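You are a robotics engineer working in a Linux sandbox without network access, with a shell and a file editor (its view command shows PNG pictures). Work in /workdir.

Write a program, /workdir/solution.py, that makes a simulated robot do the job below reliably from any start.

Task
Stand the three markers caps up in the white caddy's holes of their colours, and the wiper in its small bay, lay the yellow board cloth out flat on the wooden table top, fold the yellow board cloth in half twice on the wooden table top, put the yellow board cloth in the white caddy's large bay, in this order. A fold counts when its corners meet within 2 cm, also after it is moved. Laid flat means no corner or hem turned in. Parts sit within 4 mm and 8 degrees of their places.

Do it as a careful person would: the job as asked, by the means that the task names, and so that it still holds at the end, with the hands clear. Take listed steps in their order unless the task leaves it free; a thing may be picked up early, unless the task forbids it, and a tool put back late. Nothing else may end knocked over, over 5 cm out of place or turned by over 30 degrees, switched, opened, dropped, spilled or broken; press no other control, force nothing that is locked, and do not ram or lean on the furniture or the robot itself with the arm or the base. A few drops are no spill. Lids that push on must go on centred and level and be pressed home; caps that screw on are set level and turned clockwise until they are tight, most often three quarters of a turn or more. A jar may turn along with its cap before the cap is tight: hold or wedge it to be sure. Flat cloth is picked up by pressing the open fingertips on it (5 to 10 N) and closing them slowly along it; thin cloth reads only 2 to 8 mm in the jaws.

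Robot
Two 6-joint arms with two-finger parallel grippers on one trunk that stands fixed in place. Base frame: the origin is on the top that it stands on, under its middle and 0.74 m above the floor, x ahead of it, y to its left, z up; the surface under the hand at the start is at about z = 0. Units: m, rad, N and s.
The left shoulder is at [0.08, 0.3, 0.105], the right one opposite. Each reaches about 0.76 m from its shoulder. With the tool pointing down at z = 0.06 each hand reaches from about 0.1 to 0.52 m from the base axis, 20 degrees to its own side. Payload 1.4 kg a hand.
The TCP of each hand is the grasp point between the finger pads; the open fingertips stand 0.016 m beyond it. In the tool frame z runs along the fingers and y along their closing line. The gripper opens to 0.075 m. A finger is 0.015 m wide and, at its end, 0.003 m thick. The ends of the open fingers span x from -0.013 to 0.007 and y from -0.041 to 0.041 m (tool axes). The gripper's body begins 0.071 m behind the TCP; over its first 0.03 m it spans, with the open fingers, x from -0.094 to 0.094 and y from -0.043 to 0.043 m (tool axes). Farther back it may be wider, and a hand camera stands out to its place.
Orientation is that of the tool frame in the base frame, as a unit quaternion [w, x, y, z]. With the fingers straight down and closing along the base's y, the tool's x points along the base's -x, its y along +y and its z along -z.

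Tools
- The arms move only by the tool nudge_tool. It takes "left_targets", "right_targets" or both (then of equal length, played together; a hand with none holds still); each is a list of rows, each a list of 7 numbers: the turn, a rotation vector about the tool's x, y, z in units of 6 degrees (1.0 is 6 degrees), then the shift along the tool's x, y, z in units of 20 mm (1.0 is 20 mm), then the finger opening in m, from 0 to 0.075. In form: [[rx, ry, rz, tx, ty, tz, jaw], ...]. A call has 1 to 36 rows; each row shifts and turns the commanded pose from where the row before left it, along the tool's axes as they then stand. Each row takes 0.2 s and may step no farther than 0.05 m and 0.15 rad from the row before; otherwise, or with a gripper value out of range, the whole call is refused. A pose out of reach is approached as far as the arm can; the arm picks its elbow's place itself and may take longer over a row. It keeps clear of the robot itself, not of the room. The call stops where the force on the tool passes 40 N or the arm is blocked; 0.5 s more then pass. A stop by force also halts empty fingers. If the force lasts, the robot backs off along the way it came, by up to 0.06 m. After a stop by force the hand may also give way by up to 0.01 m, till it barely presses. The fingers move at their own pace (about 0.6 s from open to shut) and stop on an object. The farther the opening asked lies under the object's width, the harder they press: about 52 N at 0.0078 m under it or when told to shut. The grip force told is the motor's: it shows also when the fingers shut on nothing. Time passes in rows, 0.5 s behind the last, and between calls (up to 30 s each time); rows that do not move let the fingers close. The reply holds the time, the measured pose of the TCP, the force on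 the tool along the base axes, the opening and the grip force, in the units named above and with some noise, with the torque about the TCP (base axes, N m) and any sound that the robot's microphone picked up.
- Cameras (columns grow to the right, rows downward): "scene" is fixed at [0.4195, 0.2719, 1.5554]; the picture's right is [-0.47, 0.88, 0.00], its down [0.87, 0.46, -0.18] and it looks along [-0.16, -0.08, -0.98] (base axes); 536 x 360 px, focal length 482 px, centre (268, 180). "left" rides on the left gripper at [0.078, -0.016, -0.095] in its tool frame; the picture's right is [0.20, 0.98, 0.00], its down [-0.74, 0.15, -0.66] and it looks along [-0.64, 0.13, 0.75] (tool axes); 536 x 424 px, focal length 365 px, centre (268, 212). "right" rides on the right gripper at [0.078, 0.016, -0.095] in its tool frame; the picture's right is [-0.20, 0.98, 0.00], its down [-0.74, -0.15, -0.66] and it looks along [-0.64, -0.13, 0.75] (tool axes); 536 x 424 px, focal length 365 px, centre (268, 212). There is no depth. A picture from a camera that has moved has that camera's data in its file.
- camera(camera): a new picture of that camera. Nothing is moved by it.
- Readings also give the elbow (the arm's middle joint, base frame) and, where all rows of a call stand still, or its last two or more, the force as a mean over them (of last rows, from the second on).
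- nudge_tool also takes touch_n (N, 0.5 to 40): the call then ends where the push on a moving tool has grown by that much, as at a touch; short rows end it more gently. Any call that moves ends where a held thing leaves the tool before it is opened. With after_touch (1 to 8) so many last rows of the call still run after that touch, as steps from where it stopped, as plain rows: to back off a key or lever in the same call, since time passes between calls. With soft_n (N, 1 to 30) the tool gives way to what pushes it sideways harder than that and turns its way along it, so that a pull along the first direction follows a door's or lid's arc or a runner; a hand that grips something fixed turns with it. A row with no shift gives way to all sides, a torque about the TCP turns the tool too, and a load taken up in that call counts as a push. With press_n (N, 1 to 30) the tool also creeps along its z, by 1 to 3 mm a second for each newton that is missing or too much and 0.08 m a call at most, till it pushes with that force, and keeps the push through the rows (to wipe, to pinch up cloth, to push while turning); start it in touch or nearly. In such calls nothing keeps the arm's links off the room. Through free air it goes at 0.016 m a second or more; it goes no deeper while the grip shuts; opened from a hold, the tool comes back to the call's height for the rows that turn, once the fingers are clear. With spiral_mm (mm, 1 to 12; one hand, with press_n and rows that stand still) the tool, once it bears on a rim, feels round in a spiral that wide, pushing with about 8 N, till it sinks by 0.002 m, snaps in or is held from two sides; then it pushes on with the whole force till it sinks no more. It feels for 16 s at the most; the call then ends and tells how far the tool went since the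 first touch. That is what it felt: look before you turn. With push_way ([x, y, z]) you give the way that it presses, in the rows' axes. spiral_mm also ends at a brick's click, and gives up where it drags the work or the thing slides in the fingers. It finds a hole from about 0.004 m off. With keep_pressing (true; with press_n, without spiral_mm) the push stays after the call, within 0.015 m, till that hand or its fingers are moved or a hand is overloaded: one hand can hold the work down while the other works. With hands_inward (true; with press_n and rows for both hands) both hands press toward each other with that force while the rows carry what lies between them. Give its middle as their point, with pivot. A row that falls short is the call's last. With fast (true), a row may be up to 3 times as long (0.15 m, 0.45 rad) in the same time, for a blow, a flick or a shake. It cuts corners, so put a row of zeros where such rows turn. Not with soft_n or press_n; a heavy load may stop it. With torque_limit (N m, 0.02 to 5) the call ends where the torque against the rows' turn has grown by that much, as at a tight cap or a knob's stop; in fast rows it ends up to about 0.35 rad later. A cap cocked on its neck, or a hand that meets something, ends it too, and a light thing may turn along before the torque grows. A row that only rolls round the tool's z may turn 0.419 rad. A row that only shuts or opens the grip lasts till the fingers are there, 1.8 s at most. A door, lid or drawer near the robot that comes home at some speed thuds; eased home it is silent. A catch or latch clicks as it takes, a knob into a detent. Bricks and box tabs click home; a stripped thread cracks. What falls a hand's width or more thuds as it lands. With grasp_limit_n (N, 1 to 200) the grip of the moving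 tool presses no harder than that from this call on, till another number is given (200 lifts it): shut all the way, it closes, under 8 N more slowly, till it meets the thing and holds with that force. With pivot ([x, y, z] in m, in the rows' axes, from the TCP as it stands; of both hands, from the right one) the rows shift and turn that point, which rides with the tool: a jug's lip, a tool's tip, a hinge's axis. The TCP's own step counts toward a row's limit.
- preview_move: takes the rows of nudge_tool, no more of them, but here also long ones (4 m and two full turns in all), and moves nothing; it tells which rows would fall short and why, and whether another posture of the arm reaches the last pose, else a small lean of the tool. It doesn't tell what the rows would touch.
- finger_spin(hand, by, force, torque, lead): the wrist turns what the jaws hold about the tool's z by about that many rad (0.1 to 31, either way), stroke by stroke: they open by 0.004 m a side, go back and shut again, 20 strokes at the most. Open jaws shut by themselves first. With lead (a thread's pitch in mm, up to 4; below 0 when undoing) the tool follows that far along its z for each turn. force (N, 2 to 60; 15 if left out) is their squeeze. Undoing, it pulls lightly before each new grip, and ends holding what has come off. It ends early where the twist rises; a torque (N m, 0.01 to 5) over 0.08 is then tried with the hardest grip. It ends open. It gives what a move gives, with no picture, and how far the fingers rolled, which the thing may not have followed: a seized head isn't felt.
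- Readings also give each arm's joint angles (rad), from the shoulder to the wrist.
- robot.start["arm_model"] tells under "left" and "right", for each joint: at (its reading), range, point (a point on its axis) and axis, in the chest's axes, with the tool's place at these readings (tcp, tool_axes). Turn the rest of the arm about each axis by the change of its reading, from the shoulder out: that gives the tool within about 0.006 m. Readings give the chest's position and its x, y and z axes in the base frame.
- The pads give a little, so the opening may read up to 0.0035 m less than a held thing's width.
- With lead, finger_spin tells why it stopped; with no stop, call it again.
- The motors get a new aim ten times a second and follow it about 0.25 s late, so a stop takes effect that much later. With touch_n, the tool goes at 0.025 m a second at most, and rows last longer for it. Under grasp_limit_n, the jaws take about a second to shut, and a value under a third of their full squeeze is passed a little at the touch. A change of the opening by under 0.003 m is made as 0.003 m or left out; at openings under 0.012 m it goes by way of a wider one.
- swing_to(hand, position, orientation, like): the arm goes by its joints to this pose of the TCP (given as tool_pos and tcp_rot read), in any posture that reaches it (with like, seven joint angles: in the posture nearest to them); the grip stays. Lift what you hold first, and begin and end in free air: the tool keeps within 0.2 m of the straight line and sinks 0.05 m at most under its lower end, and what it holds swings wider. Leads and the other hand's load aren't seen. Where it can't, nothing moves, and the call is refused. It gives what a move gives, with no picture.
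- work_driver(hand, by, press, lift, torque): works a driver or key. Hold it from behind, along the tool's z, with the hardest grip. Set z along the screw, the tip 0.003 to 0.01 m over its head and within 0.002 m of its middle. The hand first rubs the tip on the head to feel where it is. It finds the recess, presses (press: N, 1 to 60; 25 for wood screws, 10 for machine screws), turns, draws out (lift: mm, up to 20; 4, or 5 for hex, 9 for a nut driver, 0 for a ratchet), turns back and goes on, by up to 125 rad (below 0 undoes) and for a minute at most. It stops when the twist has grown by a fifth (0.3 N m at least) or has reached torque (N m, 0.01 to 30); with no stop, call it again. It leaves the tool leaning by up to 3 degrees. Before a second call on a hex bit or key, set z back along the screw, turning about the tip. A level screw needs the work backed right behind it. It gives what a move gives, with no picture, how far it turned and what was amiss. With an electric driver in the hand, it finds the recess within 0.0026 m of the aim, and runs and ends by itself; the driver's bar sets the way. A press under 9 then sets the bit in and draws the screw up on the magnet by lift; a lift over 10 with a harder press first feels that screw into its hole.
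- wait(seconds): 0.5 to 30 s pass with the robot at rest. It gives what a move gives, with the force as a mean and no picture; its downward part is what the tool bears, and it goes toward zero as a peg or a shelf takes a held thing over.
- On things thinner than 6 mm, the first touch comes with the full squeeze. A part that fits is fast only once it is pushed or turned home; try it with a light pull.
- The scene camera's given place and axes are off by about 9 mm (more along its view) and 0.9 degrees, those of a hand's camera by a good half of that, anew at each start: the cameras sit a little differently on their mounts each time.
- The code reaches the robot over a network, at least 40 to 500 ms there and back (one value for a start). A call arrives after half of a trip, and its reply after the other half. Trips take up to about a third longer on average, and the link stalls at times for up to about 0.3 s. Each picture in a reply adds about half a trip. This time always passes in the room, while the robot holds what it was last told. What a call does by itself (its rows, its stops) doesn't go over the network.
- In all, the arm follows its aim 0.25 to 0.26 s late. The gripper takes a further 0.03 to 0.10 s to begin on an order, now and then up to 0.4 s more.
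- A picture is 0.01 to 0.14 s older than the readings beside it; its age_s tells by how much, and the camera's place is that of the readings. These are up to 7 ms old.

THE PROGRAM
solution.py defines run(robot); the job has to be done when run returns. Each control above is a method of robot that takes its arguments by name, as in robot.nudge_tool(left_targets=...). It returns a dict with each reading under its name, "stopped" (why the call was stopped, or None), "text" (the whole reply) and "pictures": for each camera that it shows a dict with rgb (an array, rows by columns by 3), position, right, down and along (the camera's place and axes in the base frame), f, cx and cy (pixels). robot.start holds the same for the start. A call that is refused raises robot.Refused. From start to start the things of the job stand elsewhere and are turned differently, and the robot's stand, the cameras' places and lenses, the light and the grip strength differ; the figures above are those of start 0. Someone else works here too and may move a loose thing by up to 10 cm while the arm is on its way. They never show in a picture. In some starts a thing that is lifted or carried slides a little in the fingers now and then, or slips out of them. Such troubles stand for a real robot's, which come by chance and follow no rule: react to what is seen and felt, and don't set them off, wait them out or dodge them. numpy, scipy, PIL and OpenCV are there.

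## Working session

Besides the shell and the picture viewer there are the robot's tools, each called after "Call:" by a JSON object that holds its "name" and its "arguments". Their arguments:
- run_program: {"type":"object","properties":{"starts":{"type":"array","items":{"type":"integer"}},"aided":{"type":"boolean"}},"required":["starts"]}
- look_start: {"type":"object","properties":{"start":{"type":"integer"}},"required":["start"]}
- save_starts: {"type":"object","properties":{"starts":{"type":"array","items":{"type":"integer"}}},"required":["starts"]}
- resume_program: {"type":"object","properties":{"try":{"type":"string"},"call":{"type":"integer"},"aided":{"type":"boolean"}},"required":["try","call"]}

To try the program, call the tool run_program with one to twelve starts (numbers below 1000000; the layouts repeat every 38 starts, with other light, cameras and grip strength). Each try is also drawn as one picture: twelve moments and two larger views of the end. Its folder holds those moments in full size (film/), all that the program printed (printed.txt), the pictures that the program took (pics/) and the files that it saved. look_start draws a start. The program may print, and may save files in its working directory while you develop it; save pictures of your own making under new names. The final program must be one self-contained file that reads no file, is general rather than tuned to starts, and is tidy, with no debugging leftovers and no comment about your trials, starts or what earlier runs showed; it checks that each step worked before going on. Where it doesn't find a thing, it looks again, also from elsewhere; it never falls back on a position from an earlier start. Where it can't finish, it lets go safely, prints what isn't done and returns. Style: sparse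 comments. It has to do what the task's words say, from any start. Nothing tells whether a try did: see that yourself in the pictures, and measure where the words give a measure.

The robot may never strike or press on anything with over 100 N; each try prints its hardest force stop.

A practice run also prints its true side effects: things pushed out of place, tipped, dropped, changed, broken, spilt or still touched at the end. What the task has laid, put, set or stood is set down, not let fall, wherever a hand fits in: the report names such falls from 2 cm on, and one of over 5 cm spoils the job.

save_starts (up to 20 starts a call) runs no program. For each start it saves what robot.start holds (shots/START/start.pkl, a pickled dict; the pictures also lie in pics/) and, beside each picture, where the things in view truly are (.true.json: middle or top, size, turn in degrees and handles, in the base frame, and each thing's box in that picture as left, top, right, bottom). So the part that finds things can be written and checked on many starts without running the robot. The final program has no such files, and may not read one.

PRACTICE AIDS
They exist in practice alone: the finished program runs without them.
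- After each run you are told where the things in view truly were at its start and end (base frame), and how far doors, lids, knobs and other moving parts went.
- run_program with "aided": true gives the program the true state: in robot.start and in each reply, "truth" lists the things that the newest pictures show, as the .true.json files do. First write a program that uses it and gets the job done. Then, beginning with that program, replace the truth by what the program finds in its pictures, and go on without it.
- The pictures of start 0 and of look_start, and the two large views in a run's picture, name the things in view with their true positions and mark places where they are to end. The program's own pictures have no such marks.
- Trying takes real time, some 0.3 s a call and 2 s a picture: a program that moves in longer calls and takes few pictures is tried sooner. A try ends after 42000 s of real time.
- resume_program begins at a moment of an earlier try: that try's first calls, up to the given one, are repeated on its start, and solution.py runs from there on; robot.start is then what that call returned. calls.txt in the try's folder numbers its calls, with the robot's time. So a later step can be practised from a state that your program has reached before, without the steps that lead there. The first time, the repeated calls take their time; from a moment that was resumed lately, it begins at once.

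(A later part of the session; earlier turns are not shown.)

```bash
cd /workdir; cat dev/src/a_*.py dev/src/b_*.py
```

```text
"""Tidies markers, a wiper and a board cloth into a caddy with a two-armed robot."""
from contextlib import suppress
from itertools import chain, product

import cv2
import numpy as np
from scipy import ndimage
from scipy.optimize import least_squares
from scipy.spatial.transform import Rotation

UP = np.array([0.0, 0.0, 1.0])
DOWN = np.diag([-1.0, 1.0, -1.0])
JOINTS = [0, 1, 3, 4, 5, 6]
JAW_OPEN = 0.075
TIP = 0.016
rad = np.radians


class Failed(Exception):
    """A step could not be done."""


class Setback(Failed):
    """Something went amiss that another try may mend."""


def rot(vector):
    return cv2.Rodrigues(np.array(vector, float))[0]


def rotvec(matrix):
    return Rotation.from_matrix(matrix).as_rotvec()


def nearest_rotation(matrix):
    u, _, v = np.linalg.svd(matrix)
    return u @ v


def unit(vector):
    return np.asarray(vector, float) / (np.linalg.norm(vector) + 1e-12)


def distance(a, b):
    return float(np.linalg.norm(np.subtract(a, b)))


def wrap(angle, period=2 * np.pi):
    return (angle + period / 2) % period - period / 2


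def bearing(vector):
    return float(np.arctan2(vector[1], vector[0]))


def heading(angle):
    return np.array([np.cos(angle), np.sin(angle), 0.0])


def at_height(point, z):
    return np.array([point[0], point[1], z], float)


def frame(position, axes):
    pose = np.eye(4)
    pose[:3, :3], pose[:3, 3] = axes, position
    return pose


def flat_frame(x, y, yaw, z=0.0):
    return frame([x, y, z], rot(yaw * UP))


def twist(vector):
    return frame(vector[3:6], rot(vector[:3]))


def inverse(pose):
    return frame(-pose[:3, :3].T @ pose[:3, 3], pose[:3, :3].T)


def apply(pose, points):
    return np.asarray(points, float) @ pose[:3, :3].T + pose[:3, 3]


def shifted(pose, shift):
    return frame(pose[:3, 3] + shift, pose[:3, :3])


def blend(a, b, share):
    turn = rotvec(a[:3, :3].T @ b[:3, :3])
    return frame(a[:3, 3] + share * (b[:3, 3] - a[:3, 3]), a[:3, :3] @ rot(share * turn))


def pointing(position, yaw, lean=0.0):
    """Tool pose with the fingers down, leaning forward along yaw; the jaws close across yaw."""
    return frame(position, rot(yaw * UP) @ rot([0, -lean, 0]) @ DOWN)


class Camera:
    def __init__(self, pose, picture):
        self.pose, self.f = pose, picture["f"]
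        self.centre = np.array([picture["cx"], picture["cy"]]) - 0.5
        self.position = pose[:3, 3]

    def project(self, points):
        local = (np.asarray(points, float) - self.position) @ self.pose[:3, :3]
        return local[..., :2] / np.maximum(local[..., 2:], 1e-3) * self.f + self.centre

    def on_plane(self, pixels, z):
        flat = (np.asarray(pixels, float) - self.centre) / self.f
        rays = np.concatenate([flat, np.ones_like(flat[..., :1])], -1) @ self.pose[:3, :3].T
        return self.position + rays * (z - self.position[2]) / np.minimum(rays[..., 2:], -1e-3)


def given_pose(picture):
    axes = np.array([picture["right"], picture["down"], picture["along"]]).T
    return frame(picture["position"], nearest_rotation(axes))


class Arm:
    """Kinematics of one arm. Its offsets (six of the joints, three of the base) and its camera mount get calibrated."""

    def __init__(self, side, start):
        model, chest = start["arm_model"][side], np.array(start["chest position"])
        self.side = side
        self.at = np.array(model["at"])[JOINTS]
        self.limits = np.array(model["range"])[JOINTS]
        self.points = np.array(model["point"])[JOINTS] + chest
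        self.axes = np.array([unit(a) for a in np.array(model["axis"])[JOINTS]])
        self.home = frame(model["tcp"] + chest, nearest_rotation(np.array(model["tool_axes"]).T))
        self.base = at_height(self.points[0], 0.0)
        self.offsets = np.zeros(9)
        self.jaw = start[side + "_width"]
        self.load = np.zeros((0, 3))
        self.read(start)
        self.given_mount = inverse(self.read_pose) @ given_pose(start["pictures"][side])
        self.mount = self.given_mount

    def read(self, reply):
        w, x, y, z = reply[self.side + "_tcp_rot"]
        self.read_pose = frame(reply[self.side + "_tool_pos"], Rotation.from_quat([x, y, z, w]).as_matrix())
        self.joints = np.array(reply[self.side + "_joint angles"])[JOINTS]
        self.width = reply[self.side + "_width"]

    def links(self, joints, offsets):
        pose, points, axes = frame(offsets[6:], np.eye(3)), [], []
        for point, axis, angle in zip(self.points, self.axes, joints + offsets[:6] - self.at):
            points.append(apply(pose, point))
            axes.append(pose[:3, :3] @ axis)
            turn = rot(axis * angle)
            pose = pose @ frame(point - turn @ point, turn)
        return pose @ self.home, np.array(points), np.array(axes)

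    def forward(self, joints):
        """The tool's pose as it is read at these joint readings."""
        return self.links(joints, np.zeros(9))[0]

    def true_pose(self, joints):
        return self.links(joints, self.offsets)[0]

    def skeleton(self, joints):
        """Points along the links, the hand and its camera."""
        pose, points, _ = self.links(joints, self.offsets)
        bends = np.r_[points, apply(pose, [[0, 0, -0.1], [0.1, 0, -0.11], [0, 0, -0.09], [0, 0, -0.02]])]
        return np.concatenate([np.linspace(a, b, int(distance(a, b) / 0.025) + 2) for a, b in zip(bends, bends[1:])])

    def correction(self, joints, offsets=None):
        return self.links(joints, self.offsets if offsets is None else offsets)[0] @ inverse(self.forward(joints))

    @property
    def pose(self):
        return self.correction(self.joints) @ self.read_pose

    @property
    def position(self):
        return self.pose[:3, 3]

    def solve(self, goal, seed=None, margin=0.02):
        """Joint readings that put the true tool at the goal, or None."""
        if seed is None:
            toward = bearing(goal[:3, 3] - self.base) * self.axes[0, 2]
            seed = [toward, 0.5, 1.4, 1.2, 1.57, 0.0]
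        joints, sizes = np.array(seed, float), [np.inf] * 4
        for _ in range(40):
            pose, points, axes = self.links(joints, self.offsets)
            error = np.r_[goal[:3, 3] - pose[:3, 3], 0.3 * rotvec(goal[:3, :3] @ pose[:3, :3].T)]
            sizes.append(np.linalg.norm(error))
            if sizes[-1] < 1e-4:
                return joints
            if sizes[-1] > 0.9 * sizes[-5]:
                break
            jacobian = np.c_[np.cross(axes, pose[:3, 3] - points), 0.3 * axes].T
            step = np.linalg.solve(jacobian.T @ jacobian + 2e-5 * np.eye(6), jacobian.T @ error)
            step *= min(1.0, 0.5 / np.abs(step).max())
            joints = np.clip(joints + step, self.limits[:, 0] + margin, self.limits[:, 1] - margin)
        return None

    def within_reach(self, goal, seed=None, margin=0.05):
        """The goal, leaning away from the arm's base (or back) by as little as it takes to reach it."""
        across = np.cross(unit(at_height(goal[:3, 3], 0.0) - self.base), UP)
        for lean in rad([0, 4, 8, 12, 16, 20, -8, 25, 30, -16, 36, 42, 50, 60, 70]):
            pose = frame(goal[:3, 3], rot(across * lean) @ goal[:3, :3])
            if self.solve(pose, seed, margin) is not None:
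                return pose
        raise Setback(f"the {self.side} hand cannot reach {np.round(goal[:3, 3], 2)}")

    def trace(self, poses, joints):
        """Joint readings along straight lines through the poses."""
        route, count = [], 4 if len(poses) < 5 else 1
        for a, b in zip(poses, poses[1:]):
            for k in range(count):
                joints = self.solve(blend(a, b, (k + 1) / count), joints, margin=-0.03)
                if joints is None:
                    raise Setback(f"the {self.side} hand cannot reach {np.round(b[:3, 3], 2)}")
                route.append(joints)
        return route


CLUTTER_TOP, ARM_GAP = 0.095, 0.125
PARK = {"left": rad(45), "right": rad(5)}
HAND_POINTS = np.array([(x, y * side, z) for side in (-1, 1) for x, y, z in (
    (0, 0.04, TIP), (-0.094, 0.043, -0.071), (0.1, 0.043, -0.071), (0.11, 0.03, -0.11), (-0.04, 0.04, -0.18))])


class Body:
    """Moves the arms through true poses and keeps their readings."""

    def __init__(self, robot):
        self.robot = robot
        self.left, self.right = Arm("left", robot.start), Arm("right", robot.start)
        self.reply = robot.start
        self.posts = []

    def call(self, tool, **arguments):
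        reply = getattr(self.robot, tool)(**arguments)
        if "clock" in reply:
            self.reply = reply
            self.left.read(reply)
            self.right.read(reply)
        return reply

    def play(self, paths, openings=None, **options):
        """Runs paths of read poses, one row a pose. Returns why it stopped early, or None."""
        rows = {}
        for arm, path in paths.items():
            steps = [inverse(a) @ b for a, b in zip([arm.read_pose] + path, path)]
            jaws = [arm.jaw] * len(path) if openings is None else arm.jaw * np.array(openings)
            arm.jaw = jaws[-1]
            rows[arm.side + "_targets"] = [[*map(float, rotvec(s[:3, :3]) / rad(6)), *map(float, s[:3, 3] / 0.02), float(min(jaw, JAW_OPEN))]
                                           for s, jaw in zip(steps, jaws)]
        for first in range(0, len(next(iter(rows.values()))), 36):
            stopped = self.call("nudge_tool", **{k: v[first:first + 36] for k, v in rows.items()}, **options)["stopped"]
            if stopped:
                return stopped
        return None

    def follow(self, routes, speed, spin=0.66, **options):
        """Runs equally long lists of joint readings together, in rows that start and end softly."""
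        curves = {arm: [arm.read_pose] + [arm.forward(joints) for joints in route] for arm, route in routes.items()}
        cost = np.max([[max(distance(a[:3, 3], b[:3, 3]) / speed, np.linalg.norm(rotvec(a[:3, :3].T @ b[:3, :3])) / spin, 1e-6)
                        for a, b in zip(curve, curve[1:])] for curve in curves.values()], 0)
        times = np.r_[0, np.cumsum(cost)]
        count = int(np.ceil(times[-1] / 0.2))
        weights = np.ones(count + 1 if count > 1 else 1)
        weights[[0, -1]] = 0.5
        marks = np.interp(np.cumsum(weights) / weights.sum() * times[-1], times, np.arange(len(times)))
        indices = np.minimum(marks.astype(int), len(cost) - 1)
        stopped = self.play({arm: [blend(curve[i], curve[i + 1], m - i) for i, m in zip(indices, marks)]
                             for arm, curve in curves.items()}, **options)
        if not stopped and max(distance(arm.read_pose[:3, 3], curve[-1][:3, 3]) for arm, curve in curves.items()) > 0.035:
            return "the arm fell short"
        return stopped

    def glide(self, routes, speed=0.15, **options):
        """Straight lines through the true poses of each arm's route."""
        return self.follow({arm: arm.trace([arm.pose] + route, arm.joints) for arm, route in routes.items()}, speed, **options)

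    def go(self, arm, *route, speed=0.15, **options):
        return self.glide({arm: list(route)}, speed, **options)

    def miss(self, arm, goal):
        """How far, seen from above, the load or else the TCP is from where the goal would have it."""
        points = arm.load if len(arm.load) else np.zeros((1, 3))
        return np.linalg.norm((apply(arm.pose, points) - apply(goal, points))[:, :2], axis=1).max()

    def settle(self, arm, goal, tolerance=0.001, tries=4):
        """Friction holds each joint back, but by the same amount whenever it comes from the same side."""
        route = arm.trace([arm.pose, goal, shifted(goal, -0.01 * UP)], arm.joints)
        joints, side = route[3], np.sign(route[-1] - route[3])
        if np.abs(joints - arm.joints).max() > 0.06:
            self.follow({arm: route[:3] + [joints - 0.02 * side]}, 0.1)
        for _ in range(tries):
            self.play({arm: [arm.forward(joints - back * side) for back in (0.018, 0.018, 0.011, 0.005, 0)]})
            if self.miss(arm, goal) < tolerance and abs(arm.position[2] - goal[2, 3]) < 0.003:
                break

    def grip(self, jaws, rows=1, **options):
        for arm, jaw in jaws.items():
            arm.jaw = jaw
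        return self.play({arm: [arm.read_pose] * rows for arm in jaws}, **options)

    def gap(self, left, right):
        """The distance between the arms at these joint readings."""
        return np.linalg.norm(self.left.skeleton(left)[:, None] - self.right.skeleton(right), axis=2).min()

    def headroom(self, arm, joints):
        """How far the hand and its load are above whatever may stand on the table."""
        points = apply(arm.true_pose(joints), np.r_[HAND_POINTS, arm.load])
        tops = np.full(len(points), CLUTTER_TOP)
        for post in self.posts:
            tops = np.maximum(tops, post[2] + np.minimum(0.015, 0.15 - 1.4 * np.linalg.norm(points[:, :2] - post[:2], axis=1)))
        return float((points[:, 2] - tops).min())

    def rise(self, arm, joints):
        """Joint readings on the way straight up from these ones until the hand is clear."""
        route, start = [joints], arm.true_pose(joints)
        for height in np.arange(0.015, 0.2, 0.015):
            if self.headroom(arm, route[-1]) > 0:
                break
            pose = arm.within_reach(shifted(start, UP * height), route[-1], margin=0.0)
            route.append(arm.solve(pose, route[-1], margin=0.0))
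        return route

    def passage(self, arm, start, goal):
        """Joint readings that lead up from the start, over everything and down to the goal."""
        up, down = self.rise(arm, start), self.rise(arm, goal)[::-1]
        shares = np.linspace(0, 1, 21)[1:-1, None]
        for hump in np.arange(0, 0.8, 0.05):
            over = up[-1] + shares * (down[0] - up[-1]) - hump * np.sin(np.pi * shares) * np.eye(6)[1]
            if min(self.headroom(arm, joints) for joints in over) > -0.005:
                break
        return up[1:] + list(over) + down

    def rehearse(self, legs):
        """The routes for these goals in turn, and how near they bring the arms to each other."""
        now, plan, gaps = {arm: arm.joints for arm in (self.left, self.right)}, [], []
        for leg in legs:
            routes = {arm: self.passage(arm, now[arm], goal) for arm, goal in leg.items()}
            longest = max(map(len, routes.values()))
            plan.append({arm: route + route[-1:] * (longest - len(route)) for arm, route in routes.items()})
            for k in range(longest):
                now.update({arm: route[k] for arm, route in plan[-1].items()})
                gaps.append(self.gap(*now.values()))
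        return min(gaps), plan

    def parking(self, arm):
        return arm.solve(pointing(arm.base + 0.2 * heading(PARK[arm.side]) + 0.14 * UP, PARK[arm.side], 0.2))

    def travel(self, goals, speed=0.22):
        """Takes each arm to a pose or to joint readings, from free air to free air. An empty hand gives way."""
        goals = {arm: goal if np.ndim(goal) == 1 else arm.solve(goal) for arm, goal in goals.items()}
        if any(goal is None for goal in goals.values()):
            raise Setback("a place is out of reach")
        singly = [{arm: goal} for arm, goal in goals.items()]
        orders = [[goals]] + [singly, singly[::-1]] * (len(goals) > 1)
        orders += [[{arm: self.parking(arm)}] + sorted(singly, key=lambda leg: arm in leg)
                   for arm in (self.right, self.left) if arm.jaw > 0 and list(goals) != [arm]]
        for _ in range(3):
            plans = []
            for legs in orders:
                plans.append(self.rehearse(legs))
                if plans[-1][0] > min(ARM_GAP, self.gap(self.left.joints, self.right.joints) - 0.005):
                    break
            stopped = None
            for routes in max(plans, key=lambda plan: plan[0])[1]:
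                stopped = stopped or self.follow(routes, speed)
            if not stopped:
                return
        raise Setback(f"an arm was stopped on its way: {stopped}")

    def park(self, *arms):
        for arm in arms:
            arm.jaw = JAW_OPEN
        self.travel({arm: self.parking(arm) for arm in arms})
```

```bash
cd /workdir; cat dev/src/c_*.py dev/src/d_*.py
```

```text
WOOD = np.array([0.17, 0.0, -0.31])
COLOURS = ("red", "green", "blue")
FINGERTIP = np.array([0.0055, 0.0016, 0.0165])
FINGER_FACES = (
    [(0.006, 0, 0.017), (0.006, 0.0035, 0.017), (0.006, 0.0075, -0.01), (0.005, 0.026, -0.047), (0.008, 0.027, -0.085),
     (0.008, 0, -0.085)],
    [(0.006, 0, 0.017), (-0.006, 0, 0.015), (-0.0215, 0, -0.002), (-0.043, 0, -0.038), (-0.045, 0, -0.07),
     (0.008, 0, -0.085)])


def sample(image, pixels, outside=0.0):
    flat = np.ascontiguousarray(pixels, np.float32).reshape(-1, pixels.shape[-2], 2)
    values = cv2.remap(image, flat, None, cv2.INTER_LINEAR, borderValue=(outside,) * 4)
    return values.reshape(pixels.shape[:-1] + image.shape[2:])


def finger_points(points, width, sign):
    return (np.array(points, float) + [0, width / 2, 0]) * [1, sign, 1]


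class View:
    """A picture, the pose that it was taken from, and its colours relative to white."""

    def __init__(self, picture, arm=None, cast=None):
        self.picture, self.arm = picture, arm
        self.grey = cv2.GaussianBlur(picture["rgb"].astype(np.float32), (0, 0), 0.6)
        self.log = np.log(self.grey + 4) - np.float32(0 if cast is None else cast)
        self.clear = np.ones(self.grey.shape[:2], np.float32)
        self.measured = given_pose(picture) if arm is None else None
        if arm is not None:
            self.joints, self.width = arm.joints, arm.width
            self.read_pose = given_pose(picture) @ inverse(arm.given_mount)
            self.mask_fingers()

    def mask_fingers(self):
        fingers = np.zeros(self.clear.shape, np.uint8)
        for sign in (-1, 1):
            for face in FINGER_FACES:
                outline = self.tool_camera.project(finger_points(face, self.width, sign))
                cv2.fillPoly(fingers, [np.round(outline).astype(np.int32)], 1)
        fingers[int(self.tool_camera.project([0.022, 0.0, -0.071])[1]):] = 1
        self.clear = np.float32(1 - cv2.dilate(fingers, np.ones((7, 7), np.uint8)))

    def hide(self, points, radius):
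        """Marks as out of sight what lies behind balls around these points."""
        camera = self.camera
        for point in points:
            depth = (point - camera.position) @ camera.pose[:3, 2]
            if depth > radius + 0.005:
                cv2.circle(self.clear, np.round(camera.project(point)).astype(int).tolist(), int(radius * camera.f / depth), 0, -1)

    @property
    def tool_camera(self):
        return Camera(self.arm.mount, self.picture)

    @property
    def camera(self):
        if self.measured is not None:
            return Camera(self.measured, self.picture)
        return Camera(self.arm.correction(self.joints) @ self.read_pose @ self.arm.mount, self.picture)

    def likeness(self, colour):
        """From 0 to 1 for each pixel; 0.5 is the colour's border."""
        a, b = self.log[..., 0] - self.log[..., 1], self.log[..., 2] - self.log[..., 1]
        margin = {
            "red": lambda: np.minimum(a + 0.7 * b, a - b) - 0.3,
            "green": lambda: -a - np.maximum(b, 0) * 1.5 - 0.22,
            "blue": lambda: b - np.maximum(a, 0) - 0.25,
            "orange": lambda: np.minimum(a - 0.37, -b - 0.25),
            "yellow": lambda: -b - 1.2 * np.maximum(np.abs(a - 0.14) - 0.08, 0) - 0.55,
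            "wood": lambda: 0.17 - np.hypot(a - WOOD[0], b - WOOD[2]),
            "white": lambda: 0.16 - np.hypot(a, b),
        }[colour]()
        return np.float32(np.clip(0.5 + 2.5 * margin, 0, 1))

    def blobs(self, colour, z, smallest, largest):
        """Outlines, on the plane at height z, of the patches of a colour with an area in this range."""
        mask = np.uint8(self.likeness(colour) * self.clear > 0.5)
        mask = cv2.morphologyEx(mask, cv2.MORPH_CLOSE, np.ones((3, 3), np.uint8))
        camera, found = self.camera, []
        for contour in cv2.findContours(mask, cv2.RETR_EXTERNAL, cv2.CHAIN_APPROX_NONE)[0]:
            if len(contour) >= 6:
                blob = Blob(contour[:, 0], camera, z)
                blob.cut = bool(sample(self.clear, blob.pixels[:, None] + [[2, 0], [-2, 0], [0, 2], [0, -2]]).min() < 0.5)
                if smallest < blob.area < largest:
                    found.append(blob)
        return found


def find_fingertip(brightness, expected):
    """The pixel of the dark finger's tip near the expected one, or None."""
    x, y = np.round(expected).astype(int)
    if y < 50 or not 50 < x < brightness.shape[1] - 50:
        return None
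    window = cv2.resize(brightness[y - 50:y + 70, x - 50:x + 50], None, fx=4, fy=4)
    dark, light = np.percentile(window, 3), np.median(window[:60])
    labels = ndimage.label(window < 0.6 * dark + 0.4 * light)[0]
    if light < 1.6 * dark or not labels[-1].any():
        return None
    rows, columns = np.nonzero(labels == np.bincount(labels[-1])[1:].argmax() + 1)
    top = columns[rows < rows.min() + 12]
    if rows.min() < 8 or np.ptp(top) > 56 or np.ptp(columns[rows < rows.min() + 60]) > 110:
        return None
    return np.array([(top.mean() + 0.5) / 4 + x - 50.5, rows.min() / 4 + y - 50.5])


class Blob:
    def __init__(self, pixels, camera, z):
        self.pixels, self.cut = pixels, False
        self.outline = camera.on_plane(pixels, z)
        moments = cv2.moments(np.float32(self.outline[:, :2] * 1000))
        total = max(moments["m00"], 1e-6)
        self.area = total * 1e-6
        self.centre = np.array([moments["m10"] / total / 1000, moments["m01"] / total / 1000, z])
        self.axis = 0.5 * np.arctan2(2 * moments["mu11"], moments["mu20"] - moments["mu02"])


class Plan:
    """A grid on the table, for top views."""

    def __init__(self, x_range, y_range, step):
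        self.step, self.origin = step, np.array([x_range[0], y_range[0]])
        self.x, self.y = np.meshgrid(np.arange(*x_range, step), np.arange(*y_range, step))

    def draw(self, view, image, z=0.0, outside=0.0):
        return sample(image, view.camera.project(np.stack([self.x, self.y, np.full_like(self.x, z)], -1)), outside)

    def to_table(self, cells):
        return np.asarray(cells, float) * self.step + self.origin

    def to_cells(self, points):
        return (np.asarray(points, float)[..., :2] - self.origin) / self.step


def colour_cast(views):
    """What light and camera add to the log colours, taken from the table's wood."""
    plan = Plan((0.1, 0.45), (-0.1, 0.55), 0.005)
    logs = np.concatenate([plan.draw(v, np.log(v.grey + 4))[plan.draw(v, v.clear) > 0.99] for v in views])
    chroma = logs - logs[:, 1:2]
    typical = np.median(chroma, 0)
    for _ in range(5):
        typical = np.median(chroma[np.linalg.norm(chroma - typical, axis=1) < 0.15], 0)
    return typical - WOOD


def match_edges(view, image, camera, points, tangents, reach):
    """For each model point in sight, the strongest edge within reach pixels along its normal."""
    pixels = camera.project(points)
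    along = camera.project(points + 1e-3 * tangents) - pixels
    along /= np.linalg.norm(along, axis=1, keepdims=True) + 1e-9
    normals = along[:, ::-1] * [-1, 1]
    steps = np.arange(-reach - 1, reach + 1.01, 0.5)
    lines = pixels[:, None] + normals[:, None] * steps[None, :, None]
    profiles = sum(sample(image, lines + k * along[:, None]) for k in (-2, 0, 2)).reshape(*lines.shape[:2], -1) / 3
    slope = np.linalg.norm(profiles[:, 2:] - profiles[:, :-2], axis=2)
    left, middle, right = slope[:, :-2], slope[:, 1:-1], slope[:, 2:]
    steps = steps[2:-2]
    usable = sample(view.clear, lines) > 0.99
    score = middle * np.exp(-0.5 * (steps / reach) ** 2) * (middle >= left) * (middle > right)
    score *= usable[:, :-4] & usable[:, 4:]
    best = np.arange(len(points)), score.argmax(1)
    offset = steps[best[1]] + 0.25 * (left - right)[best] / np.minimum((left - 2 * middle + right)[best], -1e-6)
    in_sight = usable[:, len(steps) // 2 + 2]
    good = in_sight & (score[best] > 0.035)
    return good, pixels + normals * offset[:, None], normals, int(in_sight.sum())


class Fit:
    """A thing's pose fitted to edges in pictures. spread is how far its six freedoms (turns, then shifts,
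    in the axes of pivot) may be from the guess; model(eye) gives the edges that are seen from eye."""

    def __init__(self, sights, model, guess, spread, stages, pivot=None):
        pivot = guess if pivot is None else pivot
        spread, rest = np.array(spread, float), inverse(pivot) @ guess
        state = np.zeros(6)
        self.pose, self.share, self.count, self.covariance = guess, 0.0, 0, np.diag(spread ** 2)
        for colour, reach in stages:
            matches, total = [], 0
            for view, camera in sights:
                points, tangents = model(apply(inverse(self.pose), camera.position))
                image = view.log if colour is None else view.likeness(colour)
                good, pixels, normals, seen = match_edges(view, image, camera, apply(self.pose, points),
                                                          tangents @ self.pose[:3, :3].T, reach)
                matches.append((camera, points[good], pixels[good], normals[good]))
                total += seen
            if sum(len(m[1]) for m in matches) < 10:
                self.share, self.count = 0.0, 0
                return

            def misses(x):
                pose = pivot @ twist(x * spread) @ rest
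                return np.concatenate([((c.project(apply(pose, p)) - u) * n).sum(1) for c, p, u, n in matches])

            scale = reach / 4
            for _ in range(5):
                miss = misses(state)
                weight = 1 / (1 + (miss / scale) ** 2) / (2 * scale) ** 2
                jacobian = np.array([misses(state + 1e-3 * e) - miss for e in np.eye(6)]).T / 1e-3
                normal = jacobian.T * weight @ jacobian + np.eye(6)
                state = state - np.linalg.solve(normal, jacobian.T * weight @ miss + state)
            self.pose = pivot @ twist(state * spread) @ rest
            self.count = int((np.abs(misses(state)) < 0.9).sum())
            self.share = self.count / max(total, 1)
            self.covariance = np.linalg.inv(normal) * np.outer(spread, spread)


def segments(pairs, spacing):
    points, tangents = [], []
    for a, b in np.array(pairs, float):
        count = max(2, int(distance(a, b) / spacing))
        points.append(a + (b - a) * (np.arange(count)[:, None] + 1) / (count + 1))
        tangents.append(np.tile(unit(b - a), (count, 1)))
    return np.concatenate(points), np.concatenate(tangents)


def arc(centre, radius, first, second, angles):
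    cos, sin = np.cos(angles)[:, None], np.sin(angles)[:, None]
    return centre + radius * (cos * first + sin * second), cos * second - sin * first


def joined(parts):
    return tuple(np.concatenate(column) for column in zip(*parts))


# The caddy's frame: origin under its middle, x from the holes toward the large bay.
RIM_TOP, DECK_TOP, BLOCK_TOP, BAY_FLOOR = 0.0264, 0.0151, 0.05, 0.005
LARGE_BAY, BAY_HALF = np.array([0.0565, 0.0, BAY_FLOOR]), 0.093
SMALL_BAY = np.array([-0.0737, 0.0, BAY_FLOOR])
HOLES, RING_RADIUS = np.array([[-0.1308, y, BLOCK_TOP] for y in (-0.06, 0.0, 0.06)]), 0.0175
CADDY_SOLIDS = np.array([
    [(-0.04, -0.097, 0), (0.153, -0.0932, RIM_TOP)], [(-0.04, 0.0932, 0), (0.153, 0.097, RIM_TOP)],
    [(-0.04, -0.097, 0), (-0.036, 0.097, RIM_TOP)], [(0.148, -0.097, 0), (0.153, 0.097, RIM_TOP)],
    [(-0.153, -0.097, 0), (-0.1085, 0.097, BLOCK_TOP)], [(-0.1033, -0.097, 0), (-0.096, 0.097, DECK_TOP)],
    [(-0.1033, -0.097, 0), (-0.04, -0.0575, DECK_TOP)], [(-0.1033, 0.0575, 0), (-0.04, 0.097, DECK_TOP)]])

# A marker's frame: origin at its foot, x toward its cap.
MARKER_LENGTH, MARKER_RADIUS, TOP_RADIUS = 0.134, 0.0092, 0.0066
BAND_FROM, BAND_TO, CAP_FROM, TAPER_FROM = 0.0315, 0.05, 0.088, 0.122
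CAP_MIDDLE, BAND_MIDDLE = (CAP_FROM + MARKER_LENGTH) / 2, (BAND_FROM + BAND_TO) / 2

# The wiper's frame: origin under its middle, x along it.
WIPER_HALF = np.array([0.056, 0.021])
WIPER_TOP, FELT_TOP, WIPER_ROUNDING = 0.0286, 0.0046, 0.003

FREE = [0.08] * 3 + [0.03] * 3
ON_TABLE = [0.002, 0.002, 0.2, 0.02, 0.02, 0.001]


def rectangle(x0, x1, y, z):
    corners = [(x0, -y, z), (x1, -y, z), (x1, y, z), (x0, y, z)]
    return list(zip(corners, corners[1:] + corners[:1]))


def ring_edges(eye=None):
    return joined(arc(hole, RING_RADIUS, *np.eye(3)[:2], np.arange(24) * np.pi / 12) for hole in HOLES)


def caddy_edges(eye):
    lines = (rectangle(-0.04, 0.153, 0.097, RIM_TOP) + rectangle(-0.036, 0.148, 0.0932, RIM_TOP)[1::2]
             + rectangle(-0.153, -0.1085, 0.097, BLOCK_TOP) + rectangle(-0.096, -0.0513, 0.0575, DECK_TOP)
             + [rectangle(-0.1033, -0.04, 0.097, DECK_TOP)[k] for k in (0, 2, 3)])
    points, tangents = joined([segments(lines, 0.008), ring_edges()])
    crossings = (CADDY_SOLIDS[None] + [[3e-4], [-3e-4]] - points[:, None, None]) / (eye - points + 1e-9)[:, None, None]
    enter, leave = crossings.min(2).max(2), crossings.max(2).min(2)
    seen = ~((enter < leave) & (leave > 0) & (enter < 1)).any(1)
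    return points[seen], tangents[seen]


def marker_axes(eye):
    facing = unit(eye * [0, 1, 1])
    return np.array([1.0, 0, 0]), facing, np.cross([1.0, 0, 0], facing)


def marker_edges(eye):
    axis, facing, side = marker_axes(eye)
    grazing = np.arccos(min(MARKER_RADIUS / np.linalg.norm(eye[1:]), 1.0))
    lines = []
    for sign in (-1, 1):
        out = MARKER_RADIUS * (np.cos(grazing) * facing + sign * np.sin(grazing) * side)
        lines.append((axis * 0.006 + out, axis * TAPER_FROM + out))
    near = np.linspace(-0.75, 0.75, 15) * grazing
    circles = [arc(axis * s, MARKER_RADIUS, facing, side, near) for s in (BAND_FROM, BAND_TO, CAP_FROM)]
    circles.append(arc(axis * 0.001, MARKER_RADIUS - 0.0007, facing, side, near))
    top = np.linspace(-1.2, 1.2, 15) + (np.pi if eye[0] > MARKER_LENGTH else 0)
    return joined([segments(lines, 0.005), *circles, arc(axis * MARKER_LENGTH, TOP_RADIUS, facing, side, top)])


def marker_paint(eye):
    """Points on and beside a marker, +1 where it is coloured and -1 where it is not."""
    axis, facing, side = marker_axes(eye)
    along = np.arange(0.004, MARKER_LENGTH, 0.004)
    painted = np.where(((along > BAND_FROM) & (along < BAND_TO)) | (along > CAP_FROM), 1.0, -1.0)
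    parts = [(np.outer(along, axis) + MARKER_RADIUS * (np.cos(a) * facing + np.sin(a) * side), painted) for a in (-0.7, 0, 0.7)]
    cap = np.outer(along[along > CAP_FROM], axis)
    parts += [(cap + sign * side * (MARKER_RADIUS + 0.002), -np.ones(len(cap))) for sign in (-1, 1)]
    beyond = np.pi if eye[0] > MARKER_LENGTH else 0
    for radius, gap, label in ((TOP_RADIUS - 0.002, -0.001, 1), (TOP_RADIUS + 0.002, 0.001, -1)):
        points = arc(axis * (MARKER_LENGTH + gap), radius, facing, side, np.linspace(-1, 1, 9) + beyond)[0]
        parts.append((points, np.full(9, label)))
    return joined(parts)


def wiper_edges(eye):
    """The outline of the wiper's orange shell, a box with rounded edges."""
    middle = np.array([0, 0, (WIPER_TOP + FELT_TOP) / 2])
    half = np.r_[WIPER_HALF, (WIPER_TOP - FELT_TOP) / 2] - WIPER_ROUNDING
    lines = []
    for k, axis in enumerate(np.eye(3)):
        for first in np.eye(3)[(k + 1) % 3] * [[1], [-1]]:
            for second in np.eye(3)[(k + 2) % 3] * [[1], [-1]]:
                centre = middle + (first + second) * half
                if ((eye - centre) @ first > WIPER_ROUNDING) != ((eye - centre) @ second > WIPER_ROUNDING):
                    out = unit(np.cross(axis, eye - centre))
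                    out *= WIPER_ROUNDING * np.sign(out @ (first + second))
                    lines.append((centre + out - axis * half, centre + out + axis * half))
    return segments(lines, 0.003)


def find_rings(view, colour):
    """The middles of the patches of a colour that have a hole and lie on white."""
    white, likeness, found = view.likeness("white"), view.likeness(colour), []
    for blob in view.blobs(colour, BLOCK_TOP, 1e-4, 6e-3):
        middle = view.camera.project(blob.centre)
        spokes = blob.pixels - middle
        around = middle + 1.1 * spokes + 1.5 * spokes / (np.linalg.norm(spokes, axis=1, keepdims=True) + 1e-9)
        hollow = sample(likeness, middle + 0.85 * spokes).mean() - sample(likeness, middle + 0.2 * spokes).mean()
        if not blob.cut and hollow > 0.1 and np.mean(sample(white, around) > 0.4) > 0.25:
            found.append(blob.centre)
    return found


def rough_caddy(view):
    """The caddy's pose and the colours of its holes from its row of three rings, or None."""
    row, least = None, 0.03
    for trio in product(*([(colour, ring) for ring in find_rings(view, colour)] for colour in COLOURS)):
        for k in range(3):
            a, b, c = trio[k - 1][1], trio[k][1], trio[k - 2][1]
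            misfit = 2 * distance((a + c) / 2, b) + 0.7 * abs(distance(a, c) - 0.12)
            if misfit < least:
                row, least = [trio[k - 1], trio[k], trio[k - 2]], misfit
    if row is None:
        return None
    white, options = view.likeness("white") * view.clear, []
    for rings in (row, row[::-1]):
        yaw = bearing(rings[2][1] - rings[0][1]) - np.pi / 2
        pose = flat_frame(*(rings[1][1] - HOLES[1, 0] * heading(yaw))[:2], yaw)
        inside = [(x, y, 0.01) for x in np.linspace(-0.09, 0.12, 12) for y in np.linspace(-0.07, 0.07, 8)]
        options.append((sample(white, view.camera.project(apply(pose, inside))).mean(), pose, [r[0] for r in rings]))
    return max(options, key=lambda option: option[0])[1:]


def caddy_at_rings(view, guess, colours):
    """The guess, moved onto those of its rings that are in sight."""
    pairs = []
    for colour, hole in zip(colours, apply(guess, HOLES)):
        rings = sorted(find_rings(view, colour), key=lambda ring: distance(ring, hole))
        if rings and distance(rings[0], hole) < 0.13:
            pairs.append((hole, rings[0]))
    if not pairs:
        return guess
    holes, rings = np.transpose(pairs, (1, 0, 2))
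    turn = bearing(rings[-1] - rings[0]) - bearing(holes[-1] - holes[0])
    return frame(at_height(rings.mean(0), 0), rot(turn * UP)) @ shifted(guess, -at_height(holes.mean(0), 0))


def fit_caddy(view, guess, search=False):
    """The caddy as this view sees it. With search, the guess is only good at the rings."""
    sights = [(view, view.camera)]
    if not search:
        return Fit(sights, caddy_edges, guess, FREE, [(None, r) for r in (8, 5, 3, 2)], view.camera.pose)
    pivot = guess @ frame(HOLES[1], np.eye(3))
    rings = Fit(sights, ring_edges, guess, FREE, [(None, r) for r in (8, 6, 4, 3, 2)], pivot).pose
    pivot = rings @ frame(HOLES[1], np.eye(3))
    starts = [pivot @ twist([0, tilt, 0, 0, 0, 0]) @ inverse(pivot) @ rings for tilt in rad([0, -1.5, 1.5, -3, 3])]
    return max((fit_caddy(view, start) for start in starts), key=lambda fit: fit.count)


def rough_marker(view, colour, caddy=None):
    """A lying marker's pose from its cap and its band, or None."""
    blobs = [b for b in view.blobs(colour, MARKER_RADIUS, 8e-5, 3e-3) if caddy is None or not on_holes(caddy, b.centre)]
    white, camera = view.likeness("white"), view.camera
    best, least = None, 0.02
    for cap in blobs:
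        for band in blobs:
            misfit = abs(distance(cap.centre, band.centre) - (CAP_MIDDLE - BAND_MIDDLE))
            if cap.area > 1.25 * band.area and cap.area > 3e-4 and not cap.cut and misfit < least:
                between = band.centre + np.outer([0.3, 0.4, 0.5], cap.centre - band.centre)
                if sample(white, camera.project(between)).mean() > 0.4:
                    best, least = (cap, band), misfit
    if best is None:
        return None
    yaw = bearing(best[0].centre - best[1].centre)
    foot = (best[0].centre + best[1].centre - heading(yaw) * (CAP_MIDDLE + BAND_MIDDLE)) / 2
    return flat_frame(foot[0], foot[1], yaw, MARKER_RADIUS)


def on_holes(caddy, point):
    x, y, _ = apply(inverse(caddy), point)
    return abs(x - HOLES[0, 0]) < 0.035 and abs(y) < 0.11


def fit_marker(sights, colour, guess, spread):
    stages = [(colour, 8), (colour, 5), (None, 4), (None, 2), (None, 2)]
    return Fit(sights, marker_edges, guess, spread, stages, guess @ frame([0.09, 0, 0], np.eye(3)))


def held_marker(view, colour, guess):
    """The fit, in the tool's frame, of the marker between the jaws; it may have slid or turned there."""
    camera = view.tool_camera

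    def fit(pose):
        return Fit([(view, camera)], marker_edges, pose, [1e-4, 0.04, 0.01, 0.004, 0.002, 0.003],
                   [(None, r) for r in (6, 4, 2, 2)], pose @ frame([0.1, 0, 0], np.eye(3)))

    fits = [fit(guess)]
    if fits[0].share < 0.8:
        likeness = (view.likeness(colour) - 0.4) * view.clear
        points, labels = marker_paint(apply(inverse(guess), camera.position))
        shifts = np.array([(x, 0, z) for x in np.arange(-0.024, 0.025, 0.002) for z in np.arange(-0.008, 0.009, 0.002)])
        for angle in rad(np.arange(-30, 31, 3)):
            turned = twist([0, angle, 0, 0, 0, 0]) @ guess
            scores = sample(likeness, camera.project(apply(turned, points) + shifts[:, None])) @ labels
            fits.append(fit(shifted(turned, shifts[scores.argmax()])))
    return max(fits, key=lambda fit: fit.share * min(fit.count, 35))


def rough_wiper(view):
    blobs = [b for b in view.blobs("orange", 0.022, 2e-3, 0.014) if not b.cut or b.area > 4.5e-3]
    if not blobs:
        return None
    blob = max(blobs, key=lambda b: b.area)
    return flat_frame(*blob.centre[:2], blob.axis)


def fit_wiper(sights, guess, spread, reach=16):
    stages = [("orange", r) for r in (reach, 10, 6, 3)] + [(None, 2), (None, 2)]
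    return Fit(sights, wiper_edges, guess, spread, stages)
```

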